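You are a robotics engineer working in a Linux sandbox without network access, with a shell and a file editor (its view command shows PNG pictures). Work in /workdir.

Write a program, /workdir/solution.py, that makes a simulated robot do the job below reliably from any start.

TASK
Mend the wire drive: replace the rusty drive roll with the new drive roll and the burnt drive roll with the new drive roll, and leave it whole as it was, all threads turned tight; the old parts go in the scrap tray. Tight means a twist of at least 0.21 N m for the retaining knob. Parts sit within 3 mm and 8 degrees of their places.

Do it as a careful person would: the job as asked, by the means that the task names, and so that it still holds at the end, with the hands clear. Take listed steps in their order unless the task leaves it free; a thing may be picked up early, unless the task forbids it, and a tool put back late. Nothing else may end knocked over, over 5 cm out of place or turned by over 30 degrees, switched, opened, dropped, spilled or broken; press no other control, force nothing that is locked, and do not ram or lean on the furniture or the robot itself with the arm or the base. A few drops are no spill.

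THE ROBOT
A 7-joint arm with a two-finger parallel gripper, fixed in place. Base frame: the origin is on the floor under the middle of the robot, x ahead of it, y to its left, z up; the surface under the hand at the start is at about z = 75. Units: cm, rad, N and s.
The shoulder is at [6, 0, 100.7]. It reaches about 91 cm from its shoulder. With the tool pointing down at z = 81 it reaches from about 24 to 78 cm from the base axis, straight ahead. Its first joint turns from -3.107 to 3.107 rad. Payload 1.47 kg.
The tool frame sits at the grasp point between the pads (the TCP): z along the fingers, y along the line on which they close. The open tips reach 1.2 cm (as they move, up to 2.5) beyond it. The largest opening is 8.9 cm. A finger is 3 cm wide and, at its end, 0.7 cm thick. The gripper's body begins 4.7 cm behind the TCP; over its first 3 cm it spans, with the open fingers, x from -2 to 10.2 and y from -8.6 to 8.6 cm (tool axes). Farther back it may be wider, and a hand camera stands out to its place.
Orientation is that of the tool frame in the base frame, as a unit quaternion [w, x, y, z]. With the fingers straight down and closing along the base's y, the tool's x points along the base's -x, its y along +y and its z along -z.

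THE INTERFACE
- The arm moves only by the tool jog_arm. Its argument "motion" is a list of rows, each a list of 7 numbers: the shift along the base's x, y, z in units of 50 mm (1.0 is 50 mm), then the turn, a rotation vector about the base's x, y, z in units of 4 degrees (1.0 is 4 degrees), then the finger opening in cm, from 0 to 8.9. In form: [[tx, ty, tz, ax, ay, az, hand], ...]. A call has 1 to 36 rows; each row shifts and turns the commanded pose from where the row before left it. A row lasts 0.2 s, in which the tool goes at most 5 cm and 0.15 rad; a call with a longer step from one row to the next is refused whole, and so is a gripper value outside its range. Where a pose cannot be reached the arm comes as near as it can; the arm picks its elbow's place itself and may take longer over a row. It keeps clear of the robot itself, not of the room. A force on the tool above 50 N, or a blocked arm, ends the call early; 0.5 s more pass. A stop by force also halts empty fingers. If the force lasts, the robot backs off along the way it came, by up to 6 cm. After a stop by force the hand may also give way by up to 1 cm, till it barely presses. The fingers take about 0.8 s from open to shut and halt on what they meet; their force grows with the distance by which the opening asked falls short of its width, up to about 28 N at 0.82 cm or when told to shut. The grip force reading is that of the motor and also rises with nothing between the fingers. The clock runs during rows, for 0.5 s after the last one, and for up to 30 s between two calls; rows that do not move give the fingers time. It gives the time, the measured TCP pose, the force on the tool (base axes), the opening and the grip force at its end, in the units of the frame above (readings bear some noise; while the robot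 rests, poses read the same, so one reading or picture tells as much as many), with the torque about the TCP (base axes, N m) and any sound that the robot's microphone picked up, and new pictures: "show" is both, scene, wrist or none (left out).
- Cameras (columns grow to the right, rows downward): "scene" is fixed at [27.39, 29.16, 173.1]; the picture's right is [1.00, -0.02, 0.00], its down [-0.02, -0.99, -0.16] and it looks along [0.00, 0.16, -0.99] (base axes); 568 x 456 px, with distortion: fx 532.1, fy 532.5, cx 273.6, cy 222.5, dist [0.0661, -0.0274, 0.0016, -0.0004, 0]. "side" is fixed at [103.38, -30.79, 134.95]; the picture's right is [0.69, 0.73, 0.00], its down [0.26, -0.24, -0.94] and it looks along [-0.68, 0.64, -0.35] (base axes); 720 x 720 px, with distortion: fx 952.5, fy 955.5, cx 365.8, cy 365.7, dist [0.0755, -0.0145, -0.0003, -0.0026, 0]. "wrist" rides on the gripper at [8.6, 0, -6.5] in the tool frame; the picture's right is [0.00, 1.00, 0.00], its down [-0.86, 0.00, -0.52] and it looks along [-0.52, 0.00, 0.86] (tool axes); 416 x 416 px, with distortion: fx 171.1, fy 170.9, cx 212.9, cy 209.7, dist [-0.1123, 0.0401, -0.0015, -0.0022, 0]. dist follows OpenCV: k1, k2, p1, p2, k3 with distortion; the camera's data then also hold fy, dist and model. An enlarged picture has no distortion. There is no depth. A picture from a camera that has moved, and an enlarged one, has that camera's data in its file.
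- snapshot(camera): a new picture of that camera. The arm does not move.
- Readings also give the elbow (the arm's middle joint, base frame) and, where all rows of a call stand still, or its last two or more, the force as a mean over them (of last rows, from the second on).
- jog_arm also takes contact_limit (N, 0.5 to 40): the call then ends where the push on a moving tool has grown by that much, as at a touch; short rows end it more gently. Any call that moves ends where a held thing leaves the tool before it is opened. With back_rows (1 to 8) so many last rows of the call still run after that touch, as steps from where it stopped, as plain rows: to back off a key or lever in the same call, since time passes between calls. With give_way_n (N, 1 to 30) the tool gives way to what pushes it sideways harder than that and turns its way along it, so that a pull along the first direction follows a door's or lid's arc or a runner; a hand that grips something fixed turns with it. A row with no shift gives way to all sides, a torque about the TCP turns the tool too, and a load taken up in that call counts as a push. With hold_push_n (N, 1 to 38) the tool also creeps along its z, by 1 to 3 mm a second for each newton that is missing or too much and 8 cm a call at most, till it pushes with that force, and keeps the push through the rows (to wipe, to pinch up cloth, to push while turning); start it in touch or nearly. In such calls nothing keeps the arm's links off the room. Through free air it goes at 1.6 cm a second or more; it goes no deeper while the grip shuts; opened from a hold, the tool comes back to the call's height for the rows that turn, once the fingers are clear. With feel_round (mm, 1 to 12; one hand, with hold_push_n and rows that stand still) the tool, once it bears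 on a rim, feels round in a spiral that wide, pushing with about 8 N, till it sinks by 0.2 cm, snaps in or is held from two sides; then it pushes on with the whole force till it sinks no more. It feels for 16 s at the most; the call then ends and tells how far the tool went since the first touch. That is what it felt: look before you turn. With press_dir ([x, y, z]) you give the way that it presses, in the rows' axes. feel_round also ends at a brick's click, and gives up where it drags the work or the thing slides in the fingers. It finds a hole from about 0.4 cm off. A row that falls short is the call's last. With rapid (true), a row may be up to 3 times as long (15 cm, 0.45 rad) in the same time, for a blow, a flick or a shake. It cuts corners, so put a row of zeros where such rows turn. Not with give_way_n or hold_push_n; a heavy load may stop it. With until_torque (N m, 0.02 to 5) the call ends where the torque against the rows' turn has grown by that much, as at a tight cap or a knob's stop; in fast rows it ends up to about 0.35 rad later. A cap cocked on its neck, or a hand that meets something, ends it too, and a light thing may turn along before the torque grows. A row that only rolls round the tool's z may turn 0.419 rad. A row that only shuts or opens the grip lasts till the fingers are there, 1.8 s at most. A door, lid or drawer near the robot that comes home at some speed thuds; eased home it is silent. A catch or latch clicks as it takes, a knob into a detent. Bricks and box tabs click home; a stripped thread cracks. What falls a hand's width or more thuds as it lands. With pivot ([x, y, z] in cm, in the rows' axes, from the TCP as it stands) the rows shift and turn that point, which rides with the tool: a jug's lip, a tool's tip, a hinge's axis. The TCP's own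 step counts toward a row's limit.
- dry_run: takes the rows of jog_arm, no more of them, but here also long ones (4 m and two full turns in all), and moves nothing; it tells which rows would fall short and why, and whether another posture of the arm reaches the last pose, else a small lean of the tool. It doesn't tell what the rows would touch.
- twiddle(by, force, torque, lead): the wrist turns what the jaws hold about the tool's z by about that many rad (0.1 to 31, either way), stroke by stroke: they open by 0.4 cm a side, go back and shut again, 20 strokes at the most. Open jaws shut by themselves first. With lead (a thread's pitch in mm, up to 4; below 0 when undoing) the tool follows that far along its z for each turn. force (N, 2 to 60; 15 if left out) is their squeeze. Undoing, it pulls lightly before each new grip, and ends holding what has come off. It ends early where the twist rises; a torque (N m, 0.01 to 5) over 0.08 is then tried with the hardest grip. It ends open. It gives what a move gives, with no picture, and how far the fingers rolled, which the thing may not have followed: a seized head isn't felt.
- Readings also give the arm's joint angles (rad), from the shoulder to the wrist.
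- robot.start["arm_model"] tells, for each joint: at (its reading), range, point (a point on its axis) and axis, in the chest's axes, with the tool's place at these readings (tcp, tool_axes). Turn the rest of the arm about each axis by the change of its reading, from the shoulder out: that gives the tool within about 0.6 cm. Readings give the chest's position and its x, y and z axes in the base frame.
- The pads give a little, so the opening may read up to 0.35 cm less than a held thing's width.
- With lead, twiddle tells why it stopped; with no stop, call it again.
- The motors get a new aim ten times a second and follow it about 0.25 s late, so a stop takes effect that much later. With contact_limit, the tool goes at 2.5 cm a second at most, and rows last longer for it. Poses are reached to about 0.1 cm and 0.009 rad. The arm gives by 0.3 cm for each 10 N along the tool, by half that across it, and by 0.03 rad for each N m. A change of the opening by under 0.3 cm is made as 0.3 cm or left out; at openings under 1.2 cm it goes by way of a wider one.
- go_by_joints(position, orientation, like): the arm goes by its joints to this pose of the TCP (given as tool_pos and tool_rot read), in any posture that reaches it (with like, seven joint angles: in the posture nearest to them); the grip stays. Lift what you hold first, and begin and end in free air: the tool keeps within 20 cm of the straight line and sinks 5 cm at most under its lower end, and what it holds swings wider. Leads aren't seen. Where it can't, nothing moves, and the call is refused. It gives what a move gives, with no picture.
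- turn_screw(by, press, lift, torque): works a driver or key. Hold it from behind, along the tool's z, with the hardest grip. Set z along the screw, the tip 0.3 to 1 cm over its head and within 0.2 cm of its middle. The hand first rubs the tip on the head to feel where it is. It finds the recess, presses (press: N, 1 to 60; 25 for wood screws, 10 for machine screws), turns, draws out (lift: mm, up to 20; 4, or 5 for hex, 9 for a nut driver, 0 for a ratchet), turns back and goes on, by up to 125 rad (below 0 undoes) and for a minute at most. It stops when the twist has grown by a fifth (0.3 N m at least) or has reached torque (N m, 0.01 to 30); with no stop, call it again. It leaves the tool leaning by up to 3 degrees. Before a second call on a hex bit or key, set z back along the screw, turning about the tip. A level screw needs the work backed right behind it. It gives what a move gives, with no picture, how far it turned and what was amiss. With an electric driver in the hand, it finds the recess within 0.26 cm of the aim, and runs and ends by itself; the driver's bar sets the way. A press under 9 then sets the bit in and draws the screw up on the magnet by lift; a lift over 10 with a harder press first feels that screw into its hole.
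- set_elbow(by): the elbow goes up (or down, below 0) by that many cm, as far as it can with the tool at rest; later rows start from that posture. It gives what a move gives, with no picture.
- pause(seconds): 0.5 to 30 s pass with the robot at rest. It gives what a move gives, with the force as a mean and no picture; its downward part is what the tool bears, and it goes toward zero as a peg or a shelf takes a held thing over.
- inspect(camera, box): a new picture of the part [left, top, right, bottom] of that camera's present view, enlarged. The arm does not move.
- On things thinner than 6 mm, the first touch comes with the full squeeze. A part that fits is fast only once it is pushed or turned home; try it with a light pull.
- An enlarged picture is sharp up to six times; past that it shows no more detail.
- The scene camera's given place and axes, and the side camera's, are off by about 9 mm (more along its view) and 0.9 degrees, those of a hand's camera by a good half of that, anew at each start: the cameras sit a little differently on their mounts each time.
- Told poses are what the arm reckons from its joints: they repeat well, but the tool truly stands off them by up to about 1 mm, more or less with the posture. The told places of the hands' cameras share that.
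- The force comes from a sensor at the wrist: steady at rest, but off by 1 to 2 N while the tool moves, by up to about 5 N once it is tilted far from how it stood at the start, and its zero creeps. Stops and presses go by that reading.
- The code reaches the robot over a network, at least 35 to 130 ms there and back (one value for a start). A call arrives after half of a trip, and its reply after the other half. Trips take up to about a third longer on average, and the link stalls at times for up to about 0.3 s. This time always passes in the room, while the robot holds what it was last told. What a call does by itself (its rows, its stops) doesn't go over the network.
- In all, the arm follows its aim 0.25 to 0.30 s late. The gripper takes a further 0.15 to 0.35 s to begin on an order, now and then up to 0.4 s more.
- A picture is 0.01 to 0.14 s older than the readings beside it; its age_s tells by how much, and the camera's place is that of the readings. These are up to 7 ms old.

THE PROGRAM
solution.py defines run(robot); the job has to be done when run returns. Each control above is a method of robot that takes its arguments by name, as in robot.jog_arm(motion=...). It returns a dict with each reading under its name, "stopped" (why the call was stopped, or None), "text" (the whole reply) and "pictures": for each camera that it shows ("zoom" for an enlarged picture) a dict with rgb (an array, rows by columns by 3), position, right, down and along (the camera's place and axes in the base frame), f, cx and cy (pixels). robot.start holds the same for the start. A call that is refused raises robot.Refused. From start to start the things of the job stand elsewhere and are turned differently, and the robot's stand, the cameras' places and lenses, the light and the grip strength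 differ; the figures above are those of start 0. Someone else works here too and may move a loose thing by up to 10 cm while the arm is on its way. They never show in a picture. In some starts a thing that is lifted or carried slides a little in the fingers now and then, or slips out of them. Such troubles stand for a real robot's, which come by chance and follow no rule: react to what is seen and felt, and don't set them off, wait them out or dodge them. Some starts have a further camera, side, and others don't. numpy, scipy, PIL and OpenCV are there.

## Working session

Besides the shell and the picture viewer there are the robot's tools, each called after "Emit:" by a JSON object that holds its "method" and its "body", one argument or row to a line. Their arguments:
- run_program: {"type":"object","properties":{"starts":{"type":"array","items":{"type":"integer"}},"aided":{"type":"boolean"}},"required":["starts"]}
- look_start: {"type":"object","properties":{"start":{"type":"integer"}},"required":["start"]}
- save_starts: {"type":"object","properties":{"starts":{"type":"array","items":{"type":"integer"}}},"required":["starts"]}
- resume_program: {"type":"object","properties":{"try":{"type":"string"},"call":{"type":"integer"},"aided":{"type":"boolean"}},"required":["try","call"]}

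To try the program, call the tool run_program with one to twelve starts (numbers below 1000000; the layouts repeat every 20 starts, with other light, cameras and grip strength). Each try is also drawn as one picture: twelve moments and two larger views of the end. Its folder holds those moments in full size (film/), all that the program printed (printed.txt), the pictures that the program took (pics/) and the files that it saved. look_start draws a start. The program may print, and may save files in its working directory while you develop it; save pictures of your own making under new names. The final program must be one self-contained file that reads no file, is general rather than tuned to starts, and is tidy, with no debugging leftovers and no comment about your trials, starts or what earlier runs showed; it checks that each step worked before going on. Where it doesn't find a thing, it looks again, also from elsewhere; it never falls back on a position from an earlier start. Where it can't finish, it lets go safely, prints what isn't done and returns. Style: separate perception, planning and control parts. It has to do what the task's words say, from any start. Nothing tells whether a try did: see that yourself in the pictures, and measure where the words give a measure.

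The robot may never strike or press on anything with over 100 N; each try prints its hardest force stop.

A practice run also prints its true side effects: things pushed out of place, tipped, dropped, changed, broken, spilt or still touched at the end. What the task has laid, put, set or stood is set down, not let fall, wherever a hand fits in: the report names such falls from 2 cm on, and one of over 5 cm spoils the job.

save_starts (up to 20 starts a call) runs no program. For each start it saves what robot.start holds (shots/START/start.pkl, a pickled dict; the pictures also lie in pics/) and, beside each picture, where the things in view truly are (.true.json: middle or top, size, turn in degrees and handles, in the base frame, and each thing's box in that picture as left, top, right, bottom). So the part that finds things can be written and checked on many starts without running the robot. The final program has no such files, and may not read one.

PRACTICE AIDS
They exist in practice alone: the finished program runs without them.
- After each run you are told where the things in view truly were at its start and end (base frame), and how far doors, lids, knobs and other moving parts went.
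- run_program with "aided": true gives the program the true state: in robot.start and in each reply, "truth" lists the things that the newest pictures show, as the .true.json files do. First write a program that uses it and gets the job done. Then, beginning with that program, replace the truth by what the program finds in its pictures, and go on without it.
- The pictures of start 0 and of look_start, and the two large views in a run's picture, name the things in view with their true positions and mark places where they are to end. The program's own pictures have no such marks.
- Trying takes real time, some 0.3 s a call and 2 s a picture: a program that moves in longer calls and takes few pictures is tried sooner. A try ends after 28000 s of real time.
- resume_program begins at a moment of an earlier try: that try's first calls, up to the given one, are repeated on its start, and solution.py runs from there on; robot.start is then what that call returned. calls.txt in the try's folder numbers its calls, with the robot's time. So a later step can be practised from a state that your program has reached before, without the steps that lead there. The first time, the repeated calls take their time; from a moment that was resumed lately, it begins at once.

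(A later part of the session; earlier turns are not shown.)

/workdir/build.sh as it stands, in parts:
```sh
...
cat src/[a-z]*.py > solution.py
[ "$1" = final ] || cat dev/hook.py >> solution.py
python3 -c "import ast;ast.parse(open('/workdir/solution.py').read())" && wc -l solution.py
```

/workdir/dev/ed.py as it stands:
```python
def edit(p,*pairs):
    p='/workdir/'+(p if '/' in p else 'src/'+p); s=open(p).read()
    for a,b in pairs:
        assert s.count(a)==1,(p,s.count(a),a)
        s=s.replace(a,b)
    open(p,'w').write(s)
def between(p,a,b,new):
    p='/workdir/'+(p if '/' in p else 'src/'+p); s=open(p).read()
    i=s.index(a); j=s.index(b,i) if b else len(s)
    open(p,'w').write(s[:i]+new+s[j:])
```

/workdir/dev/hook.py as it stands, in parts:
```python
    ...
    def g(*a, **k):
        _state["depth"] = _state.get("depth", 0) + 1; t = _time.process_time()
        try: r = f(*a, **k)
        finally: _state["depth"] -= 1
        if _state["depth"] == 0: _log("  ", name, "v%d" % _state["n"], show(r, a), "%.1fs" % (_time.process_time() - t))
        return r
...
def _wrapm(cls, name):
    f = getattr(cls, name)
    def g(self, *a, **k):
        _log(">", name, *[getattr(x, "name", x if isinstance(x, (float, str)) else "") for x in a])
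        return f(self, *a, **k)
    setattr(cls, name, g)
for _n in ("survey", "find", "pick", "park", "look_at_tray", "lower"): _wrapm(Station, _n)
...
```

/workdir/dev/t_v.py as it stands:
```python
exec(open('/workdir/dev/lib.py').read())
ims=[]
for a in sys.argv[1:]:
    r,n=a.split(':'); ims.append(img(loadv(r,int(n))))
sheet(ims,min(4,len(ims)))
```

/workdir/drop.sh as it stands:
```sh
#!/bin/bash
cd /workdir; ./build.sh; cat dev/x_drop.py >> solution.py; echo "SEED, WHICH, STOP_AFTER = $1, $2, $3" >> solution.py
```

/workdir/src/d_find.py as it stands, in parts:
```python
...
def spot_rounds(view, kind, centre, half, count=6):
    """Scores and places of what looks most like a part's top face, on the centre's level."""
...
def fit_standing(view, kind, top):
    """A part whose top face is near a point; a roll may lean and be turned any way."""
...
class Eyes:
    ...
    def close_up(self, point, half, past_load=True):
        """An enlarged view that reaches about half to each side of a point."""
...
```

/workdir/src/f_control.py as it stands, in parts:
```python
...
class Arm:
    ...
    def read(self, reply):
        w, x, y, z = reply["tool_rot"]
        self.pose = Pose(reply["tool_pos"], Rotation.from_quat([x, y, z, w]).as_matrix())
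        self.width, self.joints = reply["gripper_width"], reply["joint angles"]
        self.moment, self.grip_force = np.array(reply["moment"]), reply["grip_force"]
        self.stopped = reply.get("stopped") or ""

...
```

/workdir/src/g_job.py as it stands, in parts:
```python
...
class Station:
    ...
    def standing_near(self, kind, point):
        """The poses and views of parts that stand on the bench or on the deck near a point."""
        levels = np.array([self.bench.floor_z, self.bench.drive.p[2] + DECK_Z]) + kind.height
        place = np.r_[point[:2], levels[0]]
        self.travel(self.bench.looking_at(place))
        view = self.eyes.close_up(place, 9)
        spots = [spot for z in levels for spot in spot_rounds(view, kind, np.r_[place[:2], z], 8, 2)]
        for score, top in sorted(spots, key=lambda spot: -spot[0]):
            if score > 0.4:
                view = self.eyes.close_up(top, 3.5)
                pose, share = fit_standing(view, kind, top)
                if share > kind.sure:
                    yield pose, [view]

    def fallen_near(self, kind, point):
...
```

Emit:
{"method": "run_program", "body": {
  "starts": [3,7,11,13,14,15,16,17]
}}

```text
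start 3: the program ran to its end; ended at 1305 s after 349 calls; force stops 0; side effects: none; picture: runs/024_start3/film.png
truly, at the start (base frame, cm): new drive roll middle [16.2, 46.9, 75.2], turned 46.0 degrees; new drive roll middle [9.3, 59.9, 75.7], turned -111.0 degrees; retaining knob middle [22.3, 57.3, 83.6], turned 0.0 degrees; retaining knob middle [30.7, 57.3, 83.6], turned 0.0 degrees; rusty drive roll middle [22.3, 57.3, 81.5], turned 0.0 degrees; burnt drive roll middle [30.7, 57.3, 81.5], turned 0.0 degrees; scrap tray top [44.1, 61.0, 75.4], turned 0.0 degrees; red valve knob middle [0.2, 53.0, 75.9], turned 0.0 degrees; red float middle [3.3, 58.5, 75.9], turned 0.0 degrees; hose tail middle [-0.7, 63.0, 77.5], turned 0.0 degrees; flow meter block middle [-15.0, 58.0, 78.3], turned 0.0 degrees; tube cover middle [2.5, 69.0, 80.1], turned 0.0 degrees; flow tube middle [-4.0, 69.8, 79.2], turned 0.0 degrees; pressure gauge middle [-15.0, 69.5, 77.5], turned 0.0 degrees; wire drive middle [26.5, 61.5, 79.8], turned 0.0 degrees
truly, at the end (base frame, cm): new drive roll middle [30.7, 57.3, 81.5], turned 60.0 degrees; new drive roll middle [22.3, 57.3, 81.5], turned 60.0 degrees; retaining knob middle [22.3, 57.3, 83.6], turned 31.0 degrees; retaining knob middle [30.7, 57.3, 83.6], turned 11.0 degrees; rusty drive roll middle [44.1, 63.8, 76.1], turned -70.0 degrees; burnt drive roll middle [44.0, 58.2, 76.1], turned -60.0 degrees; scrap tray top [44.1, 61.0, 75.4], turned 0.0 degrees; wire drive middle [26.5, 61.5, 79.8], turned 0.0 degrees; scrap tray middle [44.1, 61.0, 76.2], turned 0.0 degrees; red float middle [3.3, 58.5, 75.9], turned 0.0 degrees; red valve knob middle [0.2, 53.0, 75.9], turned 0.0 degrees; tube cover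 middle [2.5, 69.0, 80.1], turned 0.0 degrees; hose tail middle [-0.7, 63.0, 77.5], turned 0.0 degrees; wire drive leaflet middle [28.5, 84.2, 87.3], turned 0.0 degrees; bracket top middle [59.2, 49.5, 76.3], turned 90.0 degrees; bracket web middle [59.2, 64.0, 78.1], turned 90.0 degrees
the new drive roll needs a new grip; trying again
 clock 1305.4

start 7: the program ran to its end; ended at 1262 s after 349 calls; force stops 0; side effects: none; picture: runs/024_start7/film.png
truly, at the start (base frame, cm): new drive roll middle [14.5, 37.0, 75.3], turned -66.0 degrees; new drive roll middle [17.5, 54.9, 75.7], turned 91.0 degrees; retaining knob middle [27.3, 47.3, 83.6], turned 0.0 degrees; retaining knob middle [35.7, 47.3, 83.6], turned 0.0 degrees; rusty drive roll middle [27.3, 47.3, 81.5], turned 0.0 degrees; burnt drive roll middle [35.7, 47.3, 81.5], turned 0.0 degrees; scrap tray top [49.1, 51.0, 75.4], turned 0.0 degrees
truly, at the end (base frame, cm): new drive roll middle [35.7, 47.3, 81.5], turned -60.0 degrees; new drive roll middle [27.3, 47.3, 81.5], turned 180.0 degrees; retaining knob middle [27.3, 47.3, 83.6], turned -14.0 degrees; retaining knob middle [35.7, 47.3, 83.6], turned 29.0 degrees; rusty drive roll middle [49.3, 53.8, 76.1], turned -70.0 degrees; burnt drive roll middle [49.2, 48.1, 76.1], turned -60.0 degrees; scrap tray top [49.1, 51.0, 75.4], turned 0.0 degrees; wire drive middle [31.5, 51.5, 79.8], turned 0.0 degrees; scrap tray middle [49.1, 51.0, 76.2], turned 0.0 degrees; red float middle [8.3, 48.5, 75.9], turned 0.0 degrees; red valve knob middle [5.2, 43.0, 75.9], turned 0.0 degrees; tube cover middle [7.5, 59.0, 80.1], turned 0.0 degrees; hose tail middle [4.3, 53.0, 77.5], turned 0.0 degrees; wire drive leaflet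 middle [33.5, 74.2, 87.3], turned 0.0 degrees; bracket top middle [64.2, 39.5, 76.3], turned 90.0 degrees; bracket web middle [64.2, 54.0, 78.1], turned 90.0 degrees
the new drive roll needs a new grip; trying again
 clock 1262.2

start 11: the program ran to its end; ended at 1331 s after 354 calls; force stops 0; side effects: none; picture: runs/024_start11/film.png
truly, at the start (base frame, cm): new drive roll middle [4.3, 63.1, 75.7], turned 58.0 degrees; new drive roll middle [12.5, 60.7, 75.7], turned 10.0 degrees; retaining knob middle [22.3, 57.3, 83.6], turned 0.0 degrees; retaining knob middle [30.7, 57.3, 83.6], turned 0.0 degrees; rusty drive roll middle [22.3, 57.3, 81.5], turned 0.0 degrees; burnt drive roll middle [30.7, 57.3, 81.5], turned 0.0 degrees; scrap tray top [44.1, 61.0, 75.4], turned 0.0 degrees; wire drive middle [26.5, 61.5, 79.8], turned 0.0 degrees; red valve knob middle [0.2, 53.0, 75.9], turned 0.0 degrees; red float middle [3.3, 58.5, 75.9], turned 0.0 degrees
truly, at the end (base frame, cm): new drive roll middle [30.7, 57.3, 81.5], turned -180.0 degrees; new drive roll middle [22.3, 57.3, 81.5], turned -180.0 degrees; retaining knob middle [22.3, 57.3, 83.6], turned -22.0 degrees; retaining knob middle [30.7, 57.3, 83.6], turned -51.0 degrees; rusty drive roll middle [44.2, 64.0, 76.1], turned 60.0 degrees; burnt drive roll middle [44.0, 58.2, 76.1], turned -61.0 degrees; scrap tray top [44.1, 61.0, 75.4], turned 0.0 degrees; wire drive middle [26.5, 61.5, 79.8], turned 0.0 degrees; scrap tray middle [44.1, 61.0, 76.2], turned 0.0 degrees; red float middle [3.3, 58.5, 75.9], turned 0.0 degrees; red valve knob middle [0.2, 53.0, 75.9], turned 0.0 degrees; tube cover middle [2.5, 69.0, 80.1], turned 0.0 degrees; hose tail middle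 [-0.7, 63.0, 77.5], turned 0.0 degrees; wire drive leaflet middle [28.5, 84.2, 87.3], turned 0.0 degrees; bracket top middle [59.2, 49.5, 76.3], turned 90.0 degrees; bracket web middle [59.2, 64.0, 78.1], turned 90.0 degrees
the new drive roll needs a new grip; trying again
 clock 1331.0

start 13: the program ran to its end; ended at 1280 s after 327 calls; force stops 0; side effects: none; picture: runs/024_start13/film.png
truly, at the start (base frame, cm): new drive roll middle [5.0, 47.7, 75.4], turned 82.0 degrees; new drive roll middle [11.1, 66.2, 75.7], turned 30.0 degrees; retaining knob middle [22.3, 57.3, 83.6], turned 0.0 degrees; retaining knob middle [30.7, 57.3, 83.6], turned 0.0 degrees; rusty drive roll middle [22.3, 57.3, 81.5], turned 0.0 degrees; burnt drive roll middle [30.7, 57.3, 81.5], turned 0.0 degrees; scrap tray top [44.1, 61.0, 75.4], turned 0.0 degrees; red valve knob middle [0.2, 53.0, 75.9], turned 0.0 degrees; red float middle [3.3, 58.5, 75.9], turned 0.0 degrees; hose tail middle [-0.7, 63.0, 77.5], turned 0.0 degrees; tube cover middle [2.5, 69.0, 80.1], turned 0.0 degrees; flow meter block middle [-15.0, 58.0, 78.3], turned 0.0 degrees; wire drive middle [26.5, 61.5, 79.8], turned 0.0 degrees; flow tube middle [-4.0, 69.8, 79.2], turned 0.0 degrees
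truly, at the end (base frame, cm): new drive roll middle [30.7, 57.3, 81.5], turned 60.0 degrees; new drive roll middle [22.3, 57.3, 81.5], turned 120.0 degrees; retaining knob middle [22.3, 57.3, 83.6], turned -11.0 degrees; retaining knob middle [30.7, 57.3, 83.6], turned -14.0 degrees; rusty drive roll middle [43.9, 63.9, 76.1], turned -70.0 degrees; burnt drive roll middle [43.9, 58.2, 76.1], turned -60.0 degrees; scrap tray top [44.1, 61.0, 75.4], turned 0.0 degrees; wire drive middle [26.5, 61.5, 79.8], turned 0.0 degrees; scrap tray middle [44.1, 61.0, 76.2], turned 0.0 degrees; red float middle [3.3, 58.5, 75.9], turned 0.0 degrees; red valve knob middle [0.2, 53.0, 75.9], turned 0.0 degrees; tube cover middle [2.5, 69.0, 80.1], turned 0.0 degrees; hose tail middle [-0.7, 63.0, 77.5], turned 0.0 degrees; wire drive leaflet middle [28.5, 84.2, 87.3], turned 0.0 degrees; bracket top middle [59.2, 49.5, 76.3], turned 90.0 degrees; bracket web middle [59.2, 64.0, 78.1], turned 90.0 degrees
 clock 1280.0

start 14: the program ran to its end; ended at 1316 s after 353 calls; force stops 0; side effects: none; picture: runs/024_start14/film.png
truly, at the start (base frame, cm): new drive roll middle [17.3, 52.0, 75.7], turned -84.0 degrees; new drive roll middle [14.4, 65.0, 75.7], turned -129.0 degrees; retaining knob middle [27.3, 52.3, 83.6], turned 0.0 degrees; retaining knob middle [35.7, 52.3, 83.6], turned 0.0 degrees; rusty drive roll middle [27.3, 52.3, 81.5], turned 0.0 degrees; burnt drive roll middle [35.7, 52.3, 81.5], turned 0.0 degrees; scrap tray top [49.1, 56.0, 75.4], turned 0.0 degrees; wire drive middle [31.5, 56.5, 79.8], turned 0.0 degrees; red valve knob middle [5.2, 48.0, 75.9], turned 0.0 degrees; red float middle [8.3, 53.5, 75.9], turned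 0.0 degrees; tube cover middle [7.5, 64.0, 80.1], turned 0.0 degrees; scrap tray middle [49.1, 56.0, 76.2], turned 0.0 degrees; hose tail middle [4.3, 58.0, 77.5], turned 0.0 degrees
truly, at the end (base frame, cm): new drive roll middle [27.3, 52.3, 81.5], turned -180.0 degrees; new drive roll middle [35.7, 52.3, 81.5], turned 180.0 degrees; retaining knob middle [27.3, 52.3, 83.6], turned 33.0 degrees; retaining knob middle [35.7, 52.3, 83.6], turned -11.0 degrees; rusty drive roll middle [49.2, 59.0, 76.1], turned 60.0 degrees; burnt drive roll middle [49.0, 53.1, 76.1], turned -60.0 degrees; scrap tray top [49.1, 56.0, 75.4], turned 0.0 degrees; wire drive middle [31.5, 56.5, 79.8], turned 0.0 degrees; scrap tray middle [49.1, 56.0, 76.2], turned 0.0 degrees; red float middle [8.3, 53.5, 75.9], turned 0.0 degrees; red valve knob middle [5.2, 48.0, 75.9], turned 0.0 degrees; tube cover middle [7.5, 64.0, 80.1], turned 0.0 degrees; hose tail middle [4.3, 58.0, 77.5], turned 0.0 degrees; wire drive leaflet middle [33.5, 79.2, 87.3], turned 0.0 degrees; bracket top middle [64.2, 44.5, 76.3], turned 90.0 degrees; bracket web middle [64.2, 59.0, 78.1], turned 90.0 degrees
the new drive roll needs a new grip; trying again
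 clock 1316.2

start 15: the program ran to its end; ended at 1297 s after 347 calls; force stops 0; side effects: none; picture: runs/024_start15/film.png
truly, at the start (base frame, cm): new drive roll middle [8.5, 46.9, 75.2], turned 139.0 degrees; new drive roll middle [0.9, 64.8, 75.7], turned 151.0 degrees; retaining knob middle [12.3, 57.3, 83.6], turned 0.0 degrees; retaining knob middle [20.7, 57.3, 83.6], turned 0.0 degrees; rusty drive roll middle [12.3, 57.3, 81.5], turned 0.0 degrees; burnt drive roll middle [20.7, 57.3, 81.5], turned 0.0 degrees; scrap tray top [34.1, 61.0, 75.4], turned 0.0 degrees; red valve knob middle [-9.8, 53.0, 75.9], turned 0.0 degrees; flow meter block middle [-25.0, 58.0, 78.3], turned 0.0 degrees; red float middle [-6.7, 58.5, 75.9], turned 0.0 degrees; hose tail middle [-10.7, 63.0, 77.5], turned 0.0 degrees
truly, at the end (base frame, cm): new drive roll middle [20.7, 57.3, 81.5], turned 120.0 degrees; new drive roll middle [12.3, 57.3, 81.5], turned 120.0 degrees; retaining knob middle [12.3, 57.3, 83.6], turned -148.0 degrees; retaining knob middle [20.7, 57.3, 83.6], turned 29.0 degrees; rusty drive roll middle [33.8, 64.2, 76.1], turned -70.0 degrees; burnt drive roll middle [33.9, 58.4, 76.1], turned -60.0 degrees; scrap tray top [34.1, 61.0, 75.4], turned 0.0 degrees; wire drive middle [16.5, 61.5, 79.8], turned 0.0 degrees; scrap tray middle [34.1, 61.0, 76.2], turned 0.0 degrees; red float middle [-6.7, 58.5, 75.9], turned 0.0 degrees; red valve knob middle [-9.8, 53.0, 75.9], turned 0.0 degrees; tube cover middle [-7.5, 69.0, 80.1], turned 0.0 degrees; hose tail middle [-10.7, 63.0, 77.5], turned 0.0 degrees; wire drive leaflet middle [18.5, 84.2, 87.3], turned 0.0 degrees; bracket top middle [49.2, 49.5, 76.3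], turned 90.0 degrees; bracket web middle [49.2, 64.0, 78.1], turned 90.0 degrees
the new drive roll needs a new grip; trying again
 clock 1296.6

start 16: the program ran to its end; ended at 1252 s after 332 calls; force stops 0; side effects: none; picture: runs/024_start16/film.png
truly, at the start (base frame, cm): new drive roll middle [12.4, 47.4, 75.6], turned 92.0 degrees; new drive roll middle [37.8, 37.8, 75.4], turned 68.0 degrees; retaining knob middle [27.3, 47.3, 83.6], turned 0.0 degrees; retaining knob middle [35.7, 47.3, 83.6], turned 0.0 degrees; rusty drive roll middle [27.3, 47.3, 81.5], turned 0.0 degrees; burnt drive roll middle [35.7, 47.3, 81.5], turned 0.0 degrees; scrap tray top [49.1, 51.0, 75.4], turned 0.0 degrees; wire drive middle [31.5, 51.5, 79.8], turned 0.0 degrees; scrap tray middle [49.1, 51.0, 76.2], turned 0.0 degrees; bracket top middle [64.2, 39.5, 76.3], turned 90.0 degrees; bracket web middle [64.2, 54.0, 78.1], turned 90.0 degrees; bracket foot middle [73.2, 43.5, 76.3], turned 90.0 degrees
truly, at the end (base frame, cm): new drive roll middle [27.3, 47.3, 81.5], turned -180.0 degrees; new drive roll middle [35.7, 47.3, 81.5], turned 60.0 degrees; retaining knob middle [27.3, 47.3, 83.6], turned 29.0 degrees; retaining knob middle [35.7, 47.3, 83.6], turned 34.0 degrees; rusty drive roll middle [49.1, 54.0, 76.1], turned -60.0 degrees; burnt drive roll middle [49.0, 48.3, 76.1], turned -60.0 degrees; scrap tray top [49.1, 51.0, 75.4], turned 0.0 degrees; wire drive middle [31.5, 51.5, 79.8], turned 0.0 degrees; scrap tray middle [49.1, 51.0, 76.2], turned 0.0 degrees; red float middle [8.3, 48.5, 75.9], turned 0.0 degrees; red valve knob middle [5.2, 43.0, 75.9], turned 0.0 degrees; tube cover middle [7.5, 59.0, 80.1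], turned 0.0 degrees; hose tail middle [4.3, 53.0, 77.5], turned 0.0 degrees; wire drive leaflet middle [33.5, 74.2, 87.3], turned 0.0 degrees; bracket top middle [64.2, 39.5, 76.3], turned 90.0 degrees; bracket web middle [64.2, 54.0, 78.1], turned 90.0 degrees
 clock 1251.9

start 17: the program ran to its end; ended at 1232 s after 331 calls; force stops 0; side effects: none; picture: runs/024_start17/film.png
truly, at the start (base frame, cm): new drive roll middle [16.4, 42.9, 75.5], turned 88.0 degrees; new drive roll middle [15.9, 55.6, 75.7], turned -165.0 degrees; retaining knob middle [27.3, 52.3, 83.6], turned 0.0 degrees; retaining knob middle [35.7, 52.3, 83.6], turned 0.0 degrees; rusty drive roll middle [27.3, 52.3, 81.5], turned 0.0 degrees; burnt drive roll middle [35.7, 52.3, 81.5], turned 0.0 degrees; scrap tray top [49.1, 56.0, 75.4], turned 0.0 degrees; red valve knob middle [5.2, 48.0, 75.9], turned 0.0 degrees; flow meter block middle [-10.0, 53.0, 78.3], turned 0.0 degrees; red float middle [8.3, 53.5, 75.9], turned 0.0 degrees; hose tail middle [4.3, 58.0, 77.5], turned 0.0 degrees; tube cover middle [7.5, 64.0, 80.1], turned 0.0 degrees; flow tube middle [1.0, 64.8, 79.2], turned 0.0 degrees; pressure gauge middle [-10.0, 64.5, 77.5], turned 0.0 degrees
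truly, at the end (base frame, cm): new drive roll middle [35.7, 52.3, 81.5], turned 60.0 degrees; new drive roll middle [27.3, 52.3, 81.5], turned 120.0 degrees; retaining knob middle [27.3, 52.3, 83.6], turned 30.0 degrees; retaining knob middle [35.7, 52.3, 83.6], turned 10.0 degrees; rusty drive roll middle [49.1, 59.0, 76.1], turned -69.0 degrees; burnt drive roll middle [49.0, 53.2, 76.1], turned -60.0 degrees; scrap tray top [49.1, 56.0, 75.4], turned 0.0 degrees; wire drive middle [31.5, 56.5, 79.8], turned 0.0 degrees; scrap tray middle [49.1, 56.0, 76.2], turned 0.0 degrees; red float middle [8.3, 53.5, 75.9], turned 0.0 degrees; red valve knob middle [5.2, 48.0, 75.9], turned 0.0 degrees; tube cover middle [7.5, 64.0, 80.1], turned 0.0 degrees; hose tail middle [4.3, 58.0, 77.5], turned 0.0 degrees; wire drive leaflet middle [33.5, 79.2, 87.3], turned 0.0 degrees; bracket top middle [64.2, 44.5, 76.3], turned 90.0 degrees; bracket web middle [64.2, 59.0, 78.1], turned 90.0 degrees
 clock 1231.9
```

```bash
cd /workdir && python3 - <<'E'
exec(open('/workdir/dev/ed.py').read())
edit('dev/hook.py',("    setattr(cls, name, g)","    g.__name__ = name; setattr(cls, name, g)"))
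import re,glob,numpy as np
for f in sorted(glob.glob('/workdir/runs/024_*/log.txt')):
    J=np.array([[float(x) for x in m] for m in re.findall(r' j (\S+) (\S+) (\S+)',open(f).read())])
    print(f[14:26],'first',J[0],'min',J.min(0),'max',J.max(0))
E
for s in 3 7 11 14 15 13 16 17; do echo == $s; grep "plan_grasp\|needs a new" runs/024_start$s/log.txt | cut -c1-150; done
```

```text
024_start11/ first [ 1.13  0.05 -1.97] min [ 0.56 -0.26 -2.86] max [1.66 0.96 2.89]
024_start13/ first [ 1.58  0.01 -1.56] min [ 0.55 -0.59 -2.9 ] max [1.87 0.97 2.87]
024_start14/ first [ 1.05  0.02 -2.07] min [ 0.36 -0.39 -2.95] max [1.63 1.   2.78]
024_start15/ first [ 2.62 -0.4  -0.91] min [ 0.57 -0.83 -2.88] max [2.62 1.05 2.88]
024_start16/ first [ 0.68  0.04 -2.43] min [ 0.18 -0.19 -3.03] max [1.35 1.08 2.75]
024_start17/ first [ 1.75  0.01 -1.39] min [ 0.37 -0.71 -2.99] max [1.92 1.   2.78]
024_start3/l first [ 1.67  0.02 -1.45] min [ 0.55 -0.65 -2.9 ] max [1.94 0.96 3.03]
024_start7/l first [ 1.19 -0.59 -2.46] min [ 0.15 -0.59 -3.03] max [1.71 1.11 2.79]
== 3
 348.5    plan_grasp v31 [9.02 60.17 78.09 y-35.0 t24.0] held [-0.88 0.00 3.03 y-44.0 t24.0] room 0.09 1.2s
the new drive roll needs a new grip; trying again
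 407.1    plan_grasp v38 [18.18 53.71 82.69 y35.0 t0.0] held [0.40 0.00 2.73 y50.9 t0.0] room 1.59 0.2s
 472.3    plan_grasp v59 [26.50 62.71 83.85 y65.0 t0.0] held [0.00 0.00 3.20 y63.4 t0.0] room 0.38 0.2s
1001.1    plan_grasp v87 [16.22 45.71 77.35 y90.0 t18.6] held [0.40 0.00 3.13 y103.1 t0.0] room 3.00 0.1s
1070.4    plan_grasp v108 [26.65 62.75 83.84 y70.0 t0.0] held [0.00 0.00 3.20 y70.7 t0.0] room 0.39 0.2s
== 7
 339.8    plan_grasp v31 [17.09 54.83 78.12 y10.0 t24.0] held [-0.88 -0.00 3.03 y-20.3 t24.0] room 0.48 1.3s
the new drive roll needs a new grip; trying again
 397.1    plan_grasp v38 [23.19 43.59 82.71 y50.0 t0.0] held [0.40 0.00 2.73 y73.8 t0.0] room 1.64 0.2s
 457.7    plan_grasp v59 [31.57 52.52 83.88 y65.0 t0.0] held [0.00 0.00 3.20 y63.7 t0.0] room 0.34 0.2s
 968.7    plan_grasp v87 [14.52 35.85 77.38 y90.0 t18.6] held [0.40 0.00 3.13 y98.1 t0.0] room 3.00 0.1s
1036.1    plan_grasp v108 [31.37 52.76 83.85 y65.0 t0.0] held [0.00 0.00 3.20 y68.2 t0.0] room 0.34 0.2s
== 11
 348.3    plan_grasp v31 [12.37 60.95 78.17 y-40.0 t24.0] held [-0.88 0.00 3.03 y-50.6 t24.0] room 0.47 1.2s
the new drive roll needs a new grip; trying again
 418.9    plan_grasp v38 [18.30 53.62 82.74 y35.0 t0.0] held [0.40 0.00 2.73 y34.3 t0.0] room 1.57 0.1s
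 483.5    plan_grasp v59 [26.55 62.66 83.88 y115.0 t0.0] held [0.00 0.00 3.20 y119.7 t0.0] room 0.36 0.2s
1016.8    plan_grasp v87 [4.14 63.37 77.73 y-40.0 t0.0] held [0.40 0.00 2.73 y-38.3 t0.0] room 0.31 1.3s
1092.5    plan_grasp v108 [26.51 62.75 83.87 y110.0 t0.0] held [0.00 0.00 3.20 y112.9 t0.0] room 0.39 0.2s
== 14
 346.5    plan_grasp v31 [14.99 64.80 78.24 y155.0 t24.0] held [-0.88 0.00 3.03 y164.2 t24.0] room -0.20 2.5s
the new drive roll needs a new grip; trying again
 421.4    plan_grasp v43 [17.92 52.13 77.88 y-165.0 t0.0] held [0.40 0.00 2.73 y-140.1 t0.0] room 0.67 1.0s
 494.8    plan_grasp v64 [31.69 57.66 84.00 y65.0 t0.0] held [0.00 0.00 3.20 y61.9 t0.0] room 0.36 0.2s
1020.1    plan_grasp v87 [23.00 48.42 82.84 y40.0 t0.0] held [0.40 0.00 2.73 y32.5 t0.0] room 2.08 0.1s
1083.4    plan_grasp v108 [31.73 57.62 84.00 y65.0 t0.0] held [0.00 0.00 3.20 y65.7 t0.0] room 0.35 0.2s
== 15
 338.1    plan_grasp v31 [1.19 64.56 78.17 y140.0 t24.0] held [-0.88 0.00 3.03 y109.0 t24.0] room 0.35 1.2s
the new drive roll needs a new grip; trying again
 395.1    plan_grasp v38 [8.28 53.65 82.75 y50.0 t0.0] held [0.40 0.00 2.73 y29.3 t0.0] room 1.53 0.1s
 458.7    plan_grasp v59 [16.54 62.73 83.87 y65.0 t0.0] held [0.00 0.00 3.20 y69.8 t0.0] room 0.35 0.2s
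 987.8    plan_grasp v87 [8.43 45.72 77.41 y90.0 t18.6] held [0.40 0.00 3.13 y72.7 t0.0] room 1.30 0.1s
1060.3    plan_grasp v108 [16.55 62.55 83.87 y65.0 t0.0] held [0.00 0.00 3.20 y65.4 t0.0] room 0.35 0.2s
== 13
 352.4    plan_grasp v33 [10.70 66.08 77.72 y10.0 t0.0] held [0.40 -0.00 2.73 y-20.2 t0.0] room 1.12 0.4s
 432.0    plan_grasp v54 [26.53 62.55 83.90 y65.0 t0.0] held [0.00 0.00 3.20 y64.5 t0.0] room 0.37 0.1s
 965.6    plan_grasp v82 [5.31 46.46 77.50 y100.0 t21.8] held [0.40 -0.00 3.13 y76.2 t0.0] room 3.00 0.1s
1038.5    plan_grasp v103 [26.48 62.53 83.83 y65.0 t0.0] held [0.00 0.00 3.20 y61.4 t0.0] room 0.30 0.2s
== 16
 352.1    plan_grasp v31 [11.53 47.19 77.87 y10.0 t11.3] held [0.40 0.00 3.13 y-22.1 t0.0] room 1.39 0.2s
 422.1    plan_grasp v52 [31.45 52.67 83.81 y65.0 t0.0] held [0.00 0.00 3.20 y69.2 t0.0] room 0.37 0.2s
 950.3    plan_grasp v80 [37.78 36.34 77.49 y90.0 t24.3] held [0.40 0.00 3.13 y80.1 t0.0] room 3.00 0.1s
1018.4    plan_grasp v101 [31.39 52.62 83.79 y65.0 t0.0] held [0.00 0.00 3.20 y60.3 t0.0] room 0.32 0.2s
== 17
 340.7    plan_grasp v33 [16.30 55.51 77.70 y175.0 t0.0] held [0.40 0.00 2.73 y160.0 t0.0] room 1.28 0.8s
 409.8    plan_grasp v54 [31.43 57.61 83.85 y65.0 t0.0] held [0.00 0.00 3.20 y74.5 t0.0] room 0.33 0.2s
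 933.8    plan_grasp v85 [16.51 41.48 77.50 y105.0 t26.5] held [0.40 0.00 3.13 y77.5 t0.0] room 0.13 0.2s
1002.3    plan_grasp v106 [31.53 57.50 83.85 y65.0 t0.0] held [0.00 0.00 3.20 y61.6 t0.0] room 0.33 0.1s
```

```bash
cd /workdir && python3 - <<'E'
exec(open('/workdir/dev/ed.py').read())
edit('g_job.py',("""        spots = [spot for z in levels for spot in spot_rounds(view, kind, np.r_[place[:2], z], 8, 2)]
        for score, top in sorted(spots, key=lambda spot: -spot[0]):
            if score > 0.4:
                view = self.eyes.close_up(top, 3.5)
                pose, share = fit_standing(view, kind, top)
                if share > kind.sure:
                    yield pose, [view]
""","""        tops = [top for z in levels
                for score, top in spot_rounds(view, kind, np.r_[place[:2], z], 8, 3) if score > 0.4]
        for top in sorted(tops, key=lambda top: np.linalg.norm(top - point)):
            view = self.eyes.close_up(top, 3.5)
            pose, share = fit_standing(view, kind, top)
            if share > kind.sure:
                yield pose, [view]
"""))
E
./drop.sh 1 "[2,3]" '("scrap_roll","mount_roll")'
```

```text
2021 solution.py
```

Emit:
{"method": "run_program", "body": {
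  "starts": [3,7,11,13,14,15,16,17]
}}

```text
start 3: the program ran to its end; ended at 365 s after 100 calls; force stops 0; side effects: wd worn was dropped, not set down; picture: runs/025_start3/film.png
truly, at the start (base frame, cm): new drive roll middle [16.2, 46.9, 75.2], turned 46.0 degrees; new drive roll middle [9.3, 59.9, 75.7], turned -111.0 degrees; retaining knob middle [22.3, 57.3, 83.6], turned 0.0 degrees; retaining knob middle [30.7, 57.3, 83.6], turned 0.0 degrees; rusty drive roll middle [22.3, 57.3, 81.5], turned 0.0 degrees; burnt drive roll middle [30.7, 57.3, 81.5], turned 0.0 degrees; scrap tray top [44.1, 61.0, 75.4], turned 0.0 degrees; red valve knob middle [0.2, 53.0, 75.9], turned 0.0 degrees; red float middle [3.3, 58.5, 75.9], turned 0.0 degrees; hose tail middle [-0.7, 63.0, 77.5], turned 0.0 degrees; flow meter block middle [-15.0, 58.0, 78.3], turned 0.0 degrees; tube cover middle [2.5, 69.0, 80.1], turned 0.0 degrees; flow tube middle [-4.0, 69.8, 79.2], turned 0.0 degrees; pressure gauge middle [-15.0, 69.5, 77.5], turned 0.0 degrees; wire drive middle [26.5, 61.5, 79.8], turned 0.0 degrees
truly, at the end (base frame, cm): new drive roll middle [16.2, 46.9, 75.2], turned 46.0 degrees; new drive roll middle [9.3, 59.9, 75.7], turned -111.0 degrees; retaining knob middle [26.5, 62.7, 82.1], turned -21.0 degrees; retaining knob middle [30.7, 57.3, 83.6], turned 0.0 degrees; rusty drive roll middle [46.8, 56.6, 76.1], turned 179.0 degrees; burnt drive roll middle [30.7, 57.3, 81.5], turned 0.0 degrees; scrap tray top [44.6, 60.9, 75.4], turned 3.0 degrees; wire drive middle [26.5, 61.5, 79.8], turned 0.0 degrees; scrap tray middle [44.6, 60.9, 76.2], turned 3.0 degrees; red float middle [3.3, 58.5, 75.9], turned 0.0 degrees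; red valve knob middle [0.2, 53.0, 75.9], turned 0.0 degrees; tube cover middle [2.5, 69.0, 80.1], turned 0.0 degrees; hose tail middle [-0.7, 63.0, 77.5], turned 0.0 degrees; wire drive leaflet middle [28.5, 84.2, 87.3], turned 0.0 degrees; bracket top middle [59.2, 49.5, 76.3], turned 90.0 degrees; bracket web middle [59.2, 64.0, 78.1], turned 90.0 degrees
dropping rusty drive roll [15.15 -0.60 5.86 y0.1 t0.6]
the rusty drive roll slipped out of the fingers; trying again
the fingers met something beside the drive roll; trying again
RECOVERED
 clock 364.9

start 7: the program ran to its end; ended at 1449 s after 648 calls; force stops 0; side effects: none; picture: runs/025_start7/film.png
truly, at the start (base frame, cm): new drive roll middle [14.5, 37.0, 75.3], turned -66.0 degrees; new drive roll middle [17.5, 54.9, 75.7], turned 91.0 degrees; retaining knob middle [27.3, 47.3, 83.6], turned 0.0 degrees; retaining knob middle [35.7, 47.3, 83.6], turned 0.0 degrees; rusty drive roll middle [27.3, 47.3, 81.5], turned 0.0 degrees; burnt drive roll middle [35.7, 47.3, 81.5], turned 0.0 degrees; scrap tray top [49.1, 51.0, 75.4], turned 0.0 degrees
truly, at the end (base frame, cm): new drive roll middle [14.5, 37.0, 75.3], turned -66.0 degrees; new drive roll middle [17.5, 54.9, 75.7], turned 91.0 degrees; retaining knob middle [31.5, 52.6, 82.1], turned -19.0 degrees; retaining knob middle [35.7, 47.3, 83.6], turned 0.0 degrees; rusty drive roll middle [42.8, 46.5, 77.0], turned -90.0 degrees; burnt drive roll middle [35.7, 47.3, 81.5], turned 0.0 degrees; scrap tray top [49.3, 51.0, 75.4], turned 1.0 degrees; wire drive middle [31.5, 51.5, 79.8], turned 0.0 degrees; scrap tray middle [49.3, 51.0, 76.2], turned 1.0 degrees; red float middle [8.3, 48.5, 75.9],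 turned 0.0 degrees; red valve knob middle [5.2, 43.0, 75.9], turned 0.0 degrees; tube cover middle [7.5, 59.0, 80.1], turned 0.0 degrees; hose tail middle [4.3, 53.0, 77.5], turned 0.0 degrees; wire drive leaflet middle [33.5, 74.2, 87.3], turned 0.0 degrees; bracket top middle [64.2, 39.5, 76.3], turned 90.0 degrees; bracket web middle [64.2, 54.0, 78.1], turned 90.0 degrees
dropping rusty drive roll [12.72 -0.74 5.88 y-0.0 t0.3]
the rusty drive roll slipped out of the fingers; trying again
the rusty drive roll was not found; trying again
the rusty drive roll was not found; trying again
Stopped: the rusty drive roll was not found. Not done: replacing the rusty drive roll, replacing the burnt drive roll, the last look at the scrap tray.
 clock 1449.4

start 11: the program ran to its end; ended at 540 s after 177 calls; force stops 0; side effects: none; picture: runs/025_start11/film.png
truly, at the start (base frame, cm): new drive roll middle [4.3, 63.1, 75.7], turned 58.0 degrees; new drive roll middle [12.5, 60.7, 75.7], turned 10.0 degrees; retaining knob middle [22.3, 57.3, 83.6], turned 0.0 degrees; retaining knob middle [30.7, 57.3, 83.6], turned 0.0 degrees; rusty drive roll middle [22.3, 57.3, 81.5], turned 0.0 degrees; burnt drive roll middle [30.7, 57.3, 81.5], turned 0.0 degrees; scrap tray top [44.1, 61.0, 75.4], turned 0.0 degrees; wire drive middle [26.5, 61.5, 79.8], turned 0.0 degrees; red valve knob middle [0.2, 53.0, 75.9], turned 0.0 degrees; red float middle [3.3, 58.5, 75.9], turned 0.0 degrees
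truly, at the end (base frame, cm): new drive roll middle [4.3, 63.1, 75.7], turned 58.0 degrees; new drive roll middle [22.3, 57.3, 81.5], turned -180.0 degrees; retaining knob middle [26.5, 62.8, 82.1], turned 19.0 degrees; retaining knob middle [30.7, 57.3, 83.6], turned 0.0 degrees; rusty drive roll middle [44.1, 63.9, 76.1], turned 60.0 degrees; burnt drive roll middle [30.7, 57.3, 81.5], turned 0.0 degrees; scrap tray top [44.1, 61.0, 75.4], turned 0.0 degrees; wire drive middle [26.5, 61.5, 79.8], turned 0.0 degrees; scrap tray middle [44.1, 61.0, 76.2], turned 0.0 degrees; red float middle [3.3, 58.5, 75.9], turned 0.0 degrees; red valve knob middle [0.2, 53.0, 75.9], turned 0.0 degrees; tube cover middle [2.5, 69.0, 80.1], turned 0.0 degrees; hose tail middle [-0.7, 63.0, 77.5], turned 0.0 degrees; wire drive leaflet middle [28.5, 84.2, 87.3], turned 0.0 degrees; bracket top middle [59.2, 49.5, 76.3], turned 90.0 degrees; bracket web middle [59.2, 64.0, 78.1], turned 90.0 degrees
dropping new drive roll [-11.11 2.38 5.83 y-10.6 t0.2]
the new drive roll slipped out of the fingers; trying again
RECOVERED
 clock 540.3

start 13: the program ran to its end; ended at 400 s after 107 calls; force stops 0; side effects: none; picture: runs/025_start13/film.png
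truly, at the start (base frame, cm): new drive roll middle [5.0, 47.7, 75.4], turned 82.0 degrees; new drive roll middle [11.1, 66.2, 75.7], turned 30.0 degrees; retaining knob middle [22.3, 57.3, 83.6], turned 0.0 degrees; retaining knob middle [30.7, 57.3, 83.6], turned 0.0 degrees; rusty drive roll middle [22.3, 57.3, 81.5], turned 0.0 degrees; burnt drive roll middle [30.7, 57.3, 81.5], turned 0.0 degrees; scrap tray top [44.1, 61.0, 75.4], turned 0.0 degrees; red valve knob middle [0.2, 53.0, 75.9], turned 0.0 degrees; red float middle [3.3, 58.5, 75.9], turned 0.0 degrees; hose tail middle [-0.7, 63.0, 77.5], turned 0.0 degrees; tube cover middle [2.5, 69.0, 80.1], turned 0.0 degrees; flow meter block middle [-15.0, 58.0, 78.3], turned 0.0 degrees; wire drive middle [26.5, 61.5, 79.8], turned 0.0 degrees; flow tube middle [-4.0, 69.8, 79.2], turned 0.0 degrees
truly, at the end (base frame, cm): new drive roll middle [5.0, 47.7, 75.4], turned 82.0 degrees; new drive roll middle [11.1, 66.2, 75.7], turned 30.0 degrees; retaining knob middle [26.5, 62.7, 82.1], turned -20.0 degrees; retaining knob middle [30.7, 57.3, 83.6], turned 0.0 degrees; rusty drive roll middle [43.9, 63.9, 76.1], turned -96.0 degrees; burnt drive roll middle [30.7, 57.3, 81.5], turned 0.0 degrees; scrap tray top [44.1, 61.0, 75.4], turned 0.0 degrees; wire drive middle [26.5, 61.5, 79.8], turned 0.0 degrees; scrap tray middle [44.1, 61.0, 76.2], turned 0.0 degrees; red float middle [3.3, 58.5, 75.9], turned 0.0 degrees; red valve knob middle [0.2, 53.0, 75.9], turned 0.0 degrees; tube cover middle [2.5, 69.0, 80.1], turned 0.0 degrees; hose tail middle [-0.7, 63.0, 77.5], turned 0.0 degrees; wire drive leaflet middle [28.5, 84.2, 87.3], turned 0.0 degrees; bracket top middle [59.2, 49.5, 76.3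], turned 90.0 degrees; bracket web middle [59.2, 64.0, 78.1], turned 90.0 degrees
dropping rusty drive roll [7.86 -0.57 5.92 y0.1 t0.3]
the rusty drive roll slipped out of the fingers; trying again
RECOVERED
 clock 399.5

start 14: the program ran to its end; ended at 473 s after 148 calls; force stops 0; side effects: none; picture: runs/025_start14/film.png
truly, at the start (base frame, cm): new drive roll middle [17.3, 52.0, 75.7], turned -84.0 degrees; new drive roll middle [14.4, 65.0, 75.7], turned -129.0 degrees; retaining knob middle [27.3, 52.3, 83.6], turned 0.0 degrees; retaining knob middle [35.7, 52.3, 83.6], turned 0.0 degrees; rusty drive roll middle [27.3, 52.3, 81.5], turned 0.0 degrees; burnt drive roll middle [35.7, 52.3, 81.5], turned 0.0 degrees; scrap tray top [49.1, 56.0, 75.4], turned 0.0 degrees; wire drive middle [31.5, 56.5, 79.8], turned 0.0 degrees; red valve knob middle [5.2, 48.0, 75.9], turned 0.0 degrees; red float middle [8.3, 53.5, 75.9], turned 0.0 degrees; tube cover middle [7.5, 64.0, 80.1], turned 0.0 degrees; scrap tray middle [49.1, 56.0, 76.2], turned 0.0 degrees; hose tail middle [4.3, 58.0, 77.5], turned 0.0 degrees
truly, at the end (base frame, cm): new drive roll middle [27.3, 52.3, 81.5], turned 60.0 degrees; new drive roll middle [14.4, 65.0, 75.7], turned -129.0 degrees; retaining knob middle [31.5, 57.7, 82.1], turned 21.0 degrees; retaining knob middle [35.7, 52.3, 83.6], turned 0.0 degrees; rusty drive roll middle [49.2, 59.0, 76.1], turned 60.0 degrees; burnt drive roll middle [35.7, 52.3, 81.5], turned 0.0 degrees; scrap tray top [49.1, 56.0, 75.4], turned 0.0 degrees; wire drive middle [31.5, 56.5, 79.8], turned 0.0 degrees; scrap tray middle [49.1, 56.0, 76.2], turned 0.0 degrees; red float middle [8.3, 53.5, 75.9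], turned 0.0 degrees; red valve knob middle [5.2, 48.0, 75.9], turned 0.0 degrees; tube cover middle [7.5, 64.0, 80.1], turned 0.0 degrees; hose tail middle [4.3, 58.0, 77.5], turned 0.0 degrees; wire drive leaflet middle [33.5, 79.2, 87.3], turned 0.0 degrees; bracket top middle [64.2, 44.5, 76.3], turned 90.0 degrees; bracket web middle [64.2, 59.0, 78.1], turned 90.0 degrees
dropping new drive roll [-7.99 -3.49 2.99 y50.6 t0.2]
the new drive roll slipped out of the fingers; trying again
RECOVERED
 clock 473.2

start 15: the program ran to its end; ended at 410 s after 116 calls; force stops 0; side effects: none; picture: runs/025_start15/film.png
truly, at the start (base frame, cm): new drive roll middle [8.5, 46.9, 75.2], turned 139.0 degrees; new drive roll middle [0.9, 64.8, 75.7], turned 151.0 degrees; retaining knob middle [12.3, 57.3, 83.6], turned 0.0 degrees; retaining knob middle [20.7, 57.3, 83.6], turned 0.0 degrees; rusty drive roll middle [12.3, 57.3, 81.5], turned 0.0 degrees; burnt drive roll middle [20.7, 57.3, 81.5], turned 0.0 degrees; scrap tray top [34.1, 61.0, 75.4], turned 0.0 degrees; red valve knob middle [-9.8, 53.0, 75.9], turned 0.0 degrees; flow meter block middle [-25.0, 58.0, 78.3], turned 0.0 degrees; red float middle [-6.7, 58.5, 75.9], turned 0.0 degrees; hose tail middle [-10.7, 63.0, 77.5], turned 0.0 degrees
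truly, at the end (base frame, cm): new drive roll middle [8.5, 46.9, 75.2], turned 139.0 degrees; new drive roll middle [0.9, 64.8, 75.7], turned 151.0 degrees; retaining knob middle [16.7, 62.7, 82.1], turned 159.0 degrees; retaining knob middle [20.7, 57.3, 83.6], turned 0.0 degrees; rusty drive roll middle [34.2, 64.4, 76.1], turned -37.0 degrees; burnt drive roll middle [20.7, 57.3, 81.5], turned 0.0 degrees; scrap tray top [34.6, 61.1, 75.4], turned 2.0 degrees; wire drive middle [16.5, 61.5, 79.8], turned 0.0 degrees; scrap tray middle [34.6, 61.1, 76.2], turned 2.0 degrees; red float middle [-6.7, 58.5, 75.9], turned 0.0 degrees; red valve knob middle [-9.8, 53.0, 75.9], turned 0.0 degrees; tube cover middle [-7.5, 69.0, 80.1], turned 0.0 degrees; hose tail middle [-10.7, 63.0, 77.5], turned 0.0 degrees; wire drive leaflet middle [18.5, 84.2, 87.3], turned 0.0 degrees; bracket top middle [49.2, 49.5, 76.3], turned 90.0 degrees; bracket web middle [49.2, 64.0, 78.1], turned 90.0 degrees
dropping rusty drive roll [12.61 -0.76 5.84 y-0.0 t0.0]
the rusty drive roll slipped out of the fingers; trying again
RECOVERED
 clock 410.2

start 16: the program ran to its end; ended at 519 s after 181 calls; force stops 0; side effects: none; picture: runs/025_start16/film.png
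truly, at the start (base frame, cm): new drive roll middle [12.4, 47.4, 75.6], turned 92.0 degrees; new drive roll middle [37.8, 37.8, 75.4], turned 68.0 degrees; retaining knob middle [27.3, 47.3, 83.6], turned 0.0 degrees; retaining knob middle [35.7, 47.3, 83.6], turned 0.0 degrees; rusty drive roll middle [27.3, 47.3, 81.5], turned 0.0 degrees; burnt drive roll middle [35.7, 47.3, 81.5], turned 0.0 degrees; scrap tray top [49.1, 51.0, 75.4], turned 0.0 degrees; wire drive middle [31.5, 51.5, 79.8], turned 0.0 degrees; scrap tray middle [49.1, 51.0, 76.2], turned 0.0 degrees; bracket top middle [64.2, 39.5, 76.3], turned 90.0 degrees; bracket web middle [64.2, 54.0, 78.1], turned 90.0 degrees; bracket foot middle [73.2, 43.5, 76.3], turned 90.0 degrees
truly, at the end (base frame, cm): new drive roll middle [27.3, 47.3, 81.5], turned 120.0 degrees; new drive roll middle [37.8, 37.8, 75.4], turned 68.0 degrees; retaining knob middle [31.5, 52.7, 82.1], turned 21.0 degrees; retaining knob middle [35.7, 47.3, 83.6], turned 0.0 degrees; rusty drive roll middle [49.1, 54.2, 76.1], turned -60.0 degrees; burnt drive roll middle [35.7, 47.3, 81.5], turned 0.0 degrees; scrap tray top [49.1, 51.0, 75.4], turned 0.0 degrees; wire drive middle [31.5, 51.5, 79.8], turned 0.0 degrees; scrap tray middle [49.1, 51.0, 76.2], turned 0.0 degrees; red float middle [8.3, 48.5, 75.9], turned -1.0 degrees; red valve knob middle [5.2, 43.0, 75.9], turned 0.0 degrees; tube cover middle [7.5, 59.0, 80.1], turned 0.0 degrees; hose tail middle [4.3, 53.0, 77.5], turned 0.0 degrees; wire drive leaflet middle [33.5, 74.2, 87.3], turned 0.0 degrees; bracket top middle [64.2, 39.5, 76.3], turned 90.0 degrees; bracket web middle [64.2, 54.0, 78.1], turned 90.0 degrees
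dropping new drive roll [-25.80 -0.49 5.37 y37.3 t8.8]
the new drive roll slipped out of the fingers; trying again
the new drive roll needs a new grip; trying again
RECOVERED
 clock 518.9

start 17: the program ran to its end; ended at 455 s after 151 calls; force stops 0; side effects: none; picture: runs/025_start17/film.png
truly, at the start (base frame, cm): new drive roll middle [16.4, 42.9, 75.5], turned 88.0 degrees; new drive roll middle [15.9, 55.6, 75.7], turned -165.0 degrees; retaining knob middle [27.3, 52.3, 83.6], turned 0.0 degrees; retaining knob middle [35.7, 52.3, 83.6], turned 0.0 degrees; rusty drive roll middle [27.3, 52.3, 81.5], turned 0.0 degrees; burnt drive roll middle [35.7, 52.3, 81.5], turned 0.0 degrees; scrap tray top [49.1, 56.0, 75.4], turned 0.0 degrees; red valve knob middle [5.2, 48.0, 75.9], turned 0.0 degrees; flow meter block middle [-10.0, 53.0, 78.3], turned 0.0 degrees; red float middle [8.3, 53.5, 75.9], turned 0.0 degrees; hose tail middle [4.3, 58.0, 77.5], turned 0.0 degrees; tube cover middle [7.5, 64.0, 80.1], turned 0.0 degrees; flow tube middle [1.0, 64.8, 79.2], turned 0.0 degrees; pressure gauge middle [-10.0, 64.5, 77.5], turned 0.0 degrees
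truly, at the end (base frame, cm): new drive roll middle [16.4, 42.9, 75.5], turned 88.0 degrees; new drive roll middle [27.3, 52.3, 81.5], turned 120.0 degrees; retaining knob middle [31.5, 57.8, 82.1], turned 23.0 degrees; retaining knob middle [35.7, 52.3, 83.6], turned 0.0 degrees; rusty drive roll middle [49.0, 58.9, 76.1], turned -69.0 degrees; burnt drive roll middle [35.7, 52.3, 81.5], turned 0.0 degrees; scrap tray top [49.1, 56.0, 75.4], turned 0.0 degrees; wire drive middle [31.5, 56.5, 79.8], turned 0.0 degrees; scrap tray middle [49.1, 56.0, 76.2], turned 0.0 degrees; red float middle [8.3, 53.5, 75.9], turned 0.0 degrees; red valve knob middle [5.2, 48.0, 75.9], turned 0.0 degrees; tube cover middle [7.5, 64.0, 80.1], turned 0.0 degrees; hose tail middle [4.3, 58.0, 77.5], turned 0.0 degrees; wire drive leaflet middle [33.5, 79.2, 87.3], turned 0.0 degrees; bracket top middle [64.2, 44.5, 76.3], turned 90.0 degrees; bracket web middle [64.2, 59.0, 78.1], turned 90.0 degrees
dropping new drive roll [-4.27 0.05 5.20 y-60.1 t0.1]
the new drive roll slipped out of the fingers; trying again
RECOVERED
 clock 455.4
```

```bash
cd /workdir && grep -v "text\|fit_drive\|   arm" runs/025_start7/log.txt | grep -A28 -m1 DROP | cut -c1-260; python3 dev/t_v.py 025_start7:10 025_start7:21 025_start7:22 025_start7:23 025_start7:24 025_start7:27 025_start7:28 025_start7:29
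```

```text
 293.5 DROP rusty drive roll [44.15 46.63 86.55 y0.2 t0.2]
dropping rusty drive roll [12.72 -0.74 5.88 y-0.0 t0.3]
the rusty drive roll slipped out of the fingers; trying again
 295.5 > scrap_roll rusty drive roll -4.2
 295.5 > look_at_tray
 296.9    spot_tray v20 [48.92 51.18 74.89 y2.0 t0.0] 0.92 0.1s
 296.9 > find rusty drive roll
 300.3    spot_changes v21 (v10) (56.9,35.4) (62.4,39.2) (43.2,47.7) (61.2,48.2) (34.4,52.5) (42.9,59.4) 0.1s
 309.9    fallen? drive roll v22 [42.88, 47.34, 76.39]
 309.9    fit_fallen v26 [43.58 46.08 75.23 y-4.1 t82.1] 0.39 13.1s
 332.3    fallen? drive roll v27 [39.64, 52.76, 85.39]
 332.3    fit_fallen v31 [38.38 53.67 83.73 y40.7 t87.7] 0.29 12.9s
 354.7    fallen? drive roll v32 [42.52, 59.79, 76.39]
 354.7    fit_fallen v36 [43.56 58.02 76.97 y27.8 t76.9] 0.25 13.5s
 378.8    fallen? drive roll v37 [62.1, 47.87, 76.39]
 378.8    fit_fallen v41 [61.89 45.88 75.48 y31.4 t85.9] 0.26 13.2s
 402.4    fallen? drive roll v42 [57.47, 34.17, 76.39]
 402.4    fit_fallen v46 [55.37 35.96 73.88 y61.7 t87.4] 0.22 13.6s
 425.3    fallen? drive roll v47 [63.34, 38.26, 76.39]
 425.3    fit_fallen v51 [62.19 36.34 77.17 y7.2 t81.5] 0.24 13.4s
 442.7    spot_changes v52 (v9) (26.2,45.8) (43.7,46.8) (31.9,53.5) 0.1s
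 452.6    fallen? drive roll v53 [42.04, 47.67, 80.59]
 452.6    fit_fallen v57 [43.12 46.26 79.93 y13.2 t80.3] 0.36 12.9s
 475.2    fallen? drive roll v58 [31.82, 53.4, 81.39]
 475.2    fit_fallen v62 [32.94 51.62 81.10 y1.0 t79.1] 0.31 13.4s
 498.4    fallen? drive roll v63 [27.21, 47.16, 81.59]
 498.4    fit_fallen v67 [28.47 47.06 79.85 y4.2 t46.1] 0.25 13.3s
 514.1    spot_changes v68 (v8) (0.4,35.3) (17.4,35.3) (25.4,35.3) (9.2,42.3) (15.1,45.4) (28.4,47.1) (6.2,48.9) (28.4,52.8) (9.2,52.9) (1.7,55.6) (15.6,58.9) (19.4,59.1) (28.4,59.3) 0.1s
 524.0    fallen? drive roll v69 [25.82, 48.18, 81.59]
```

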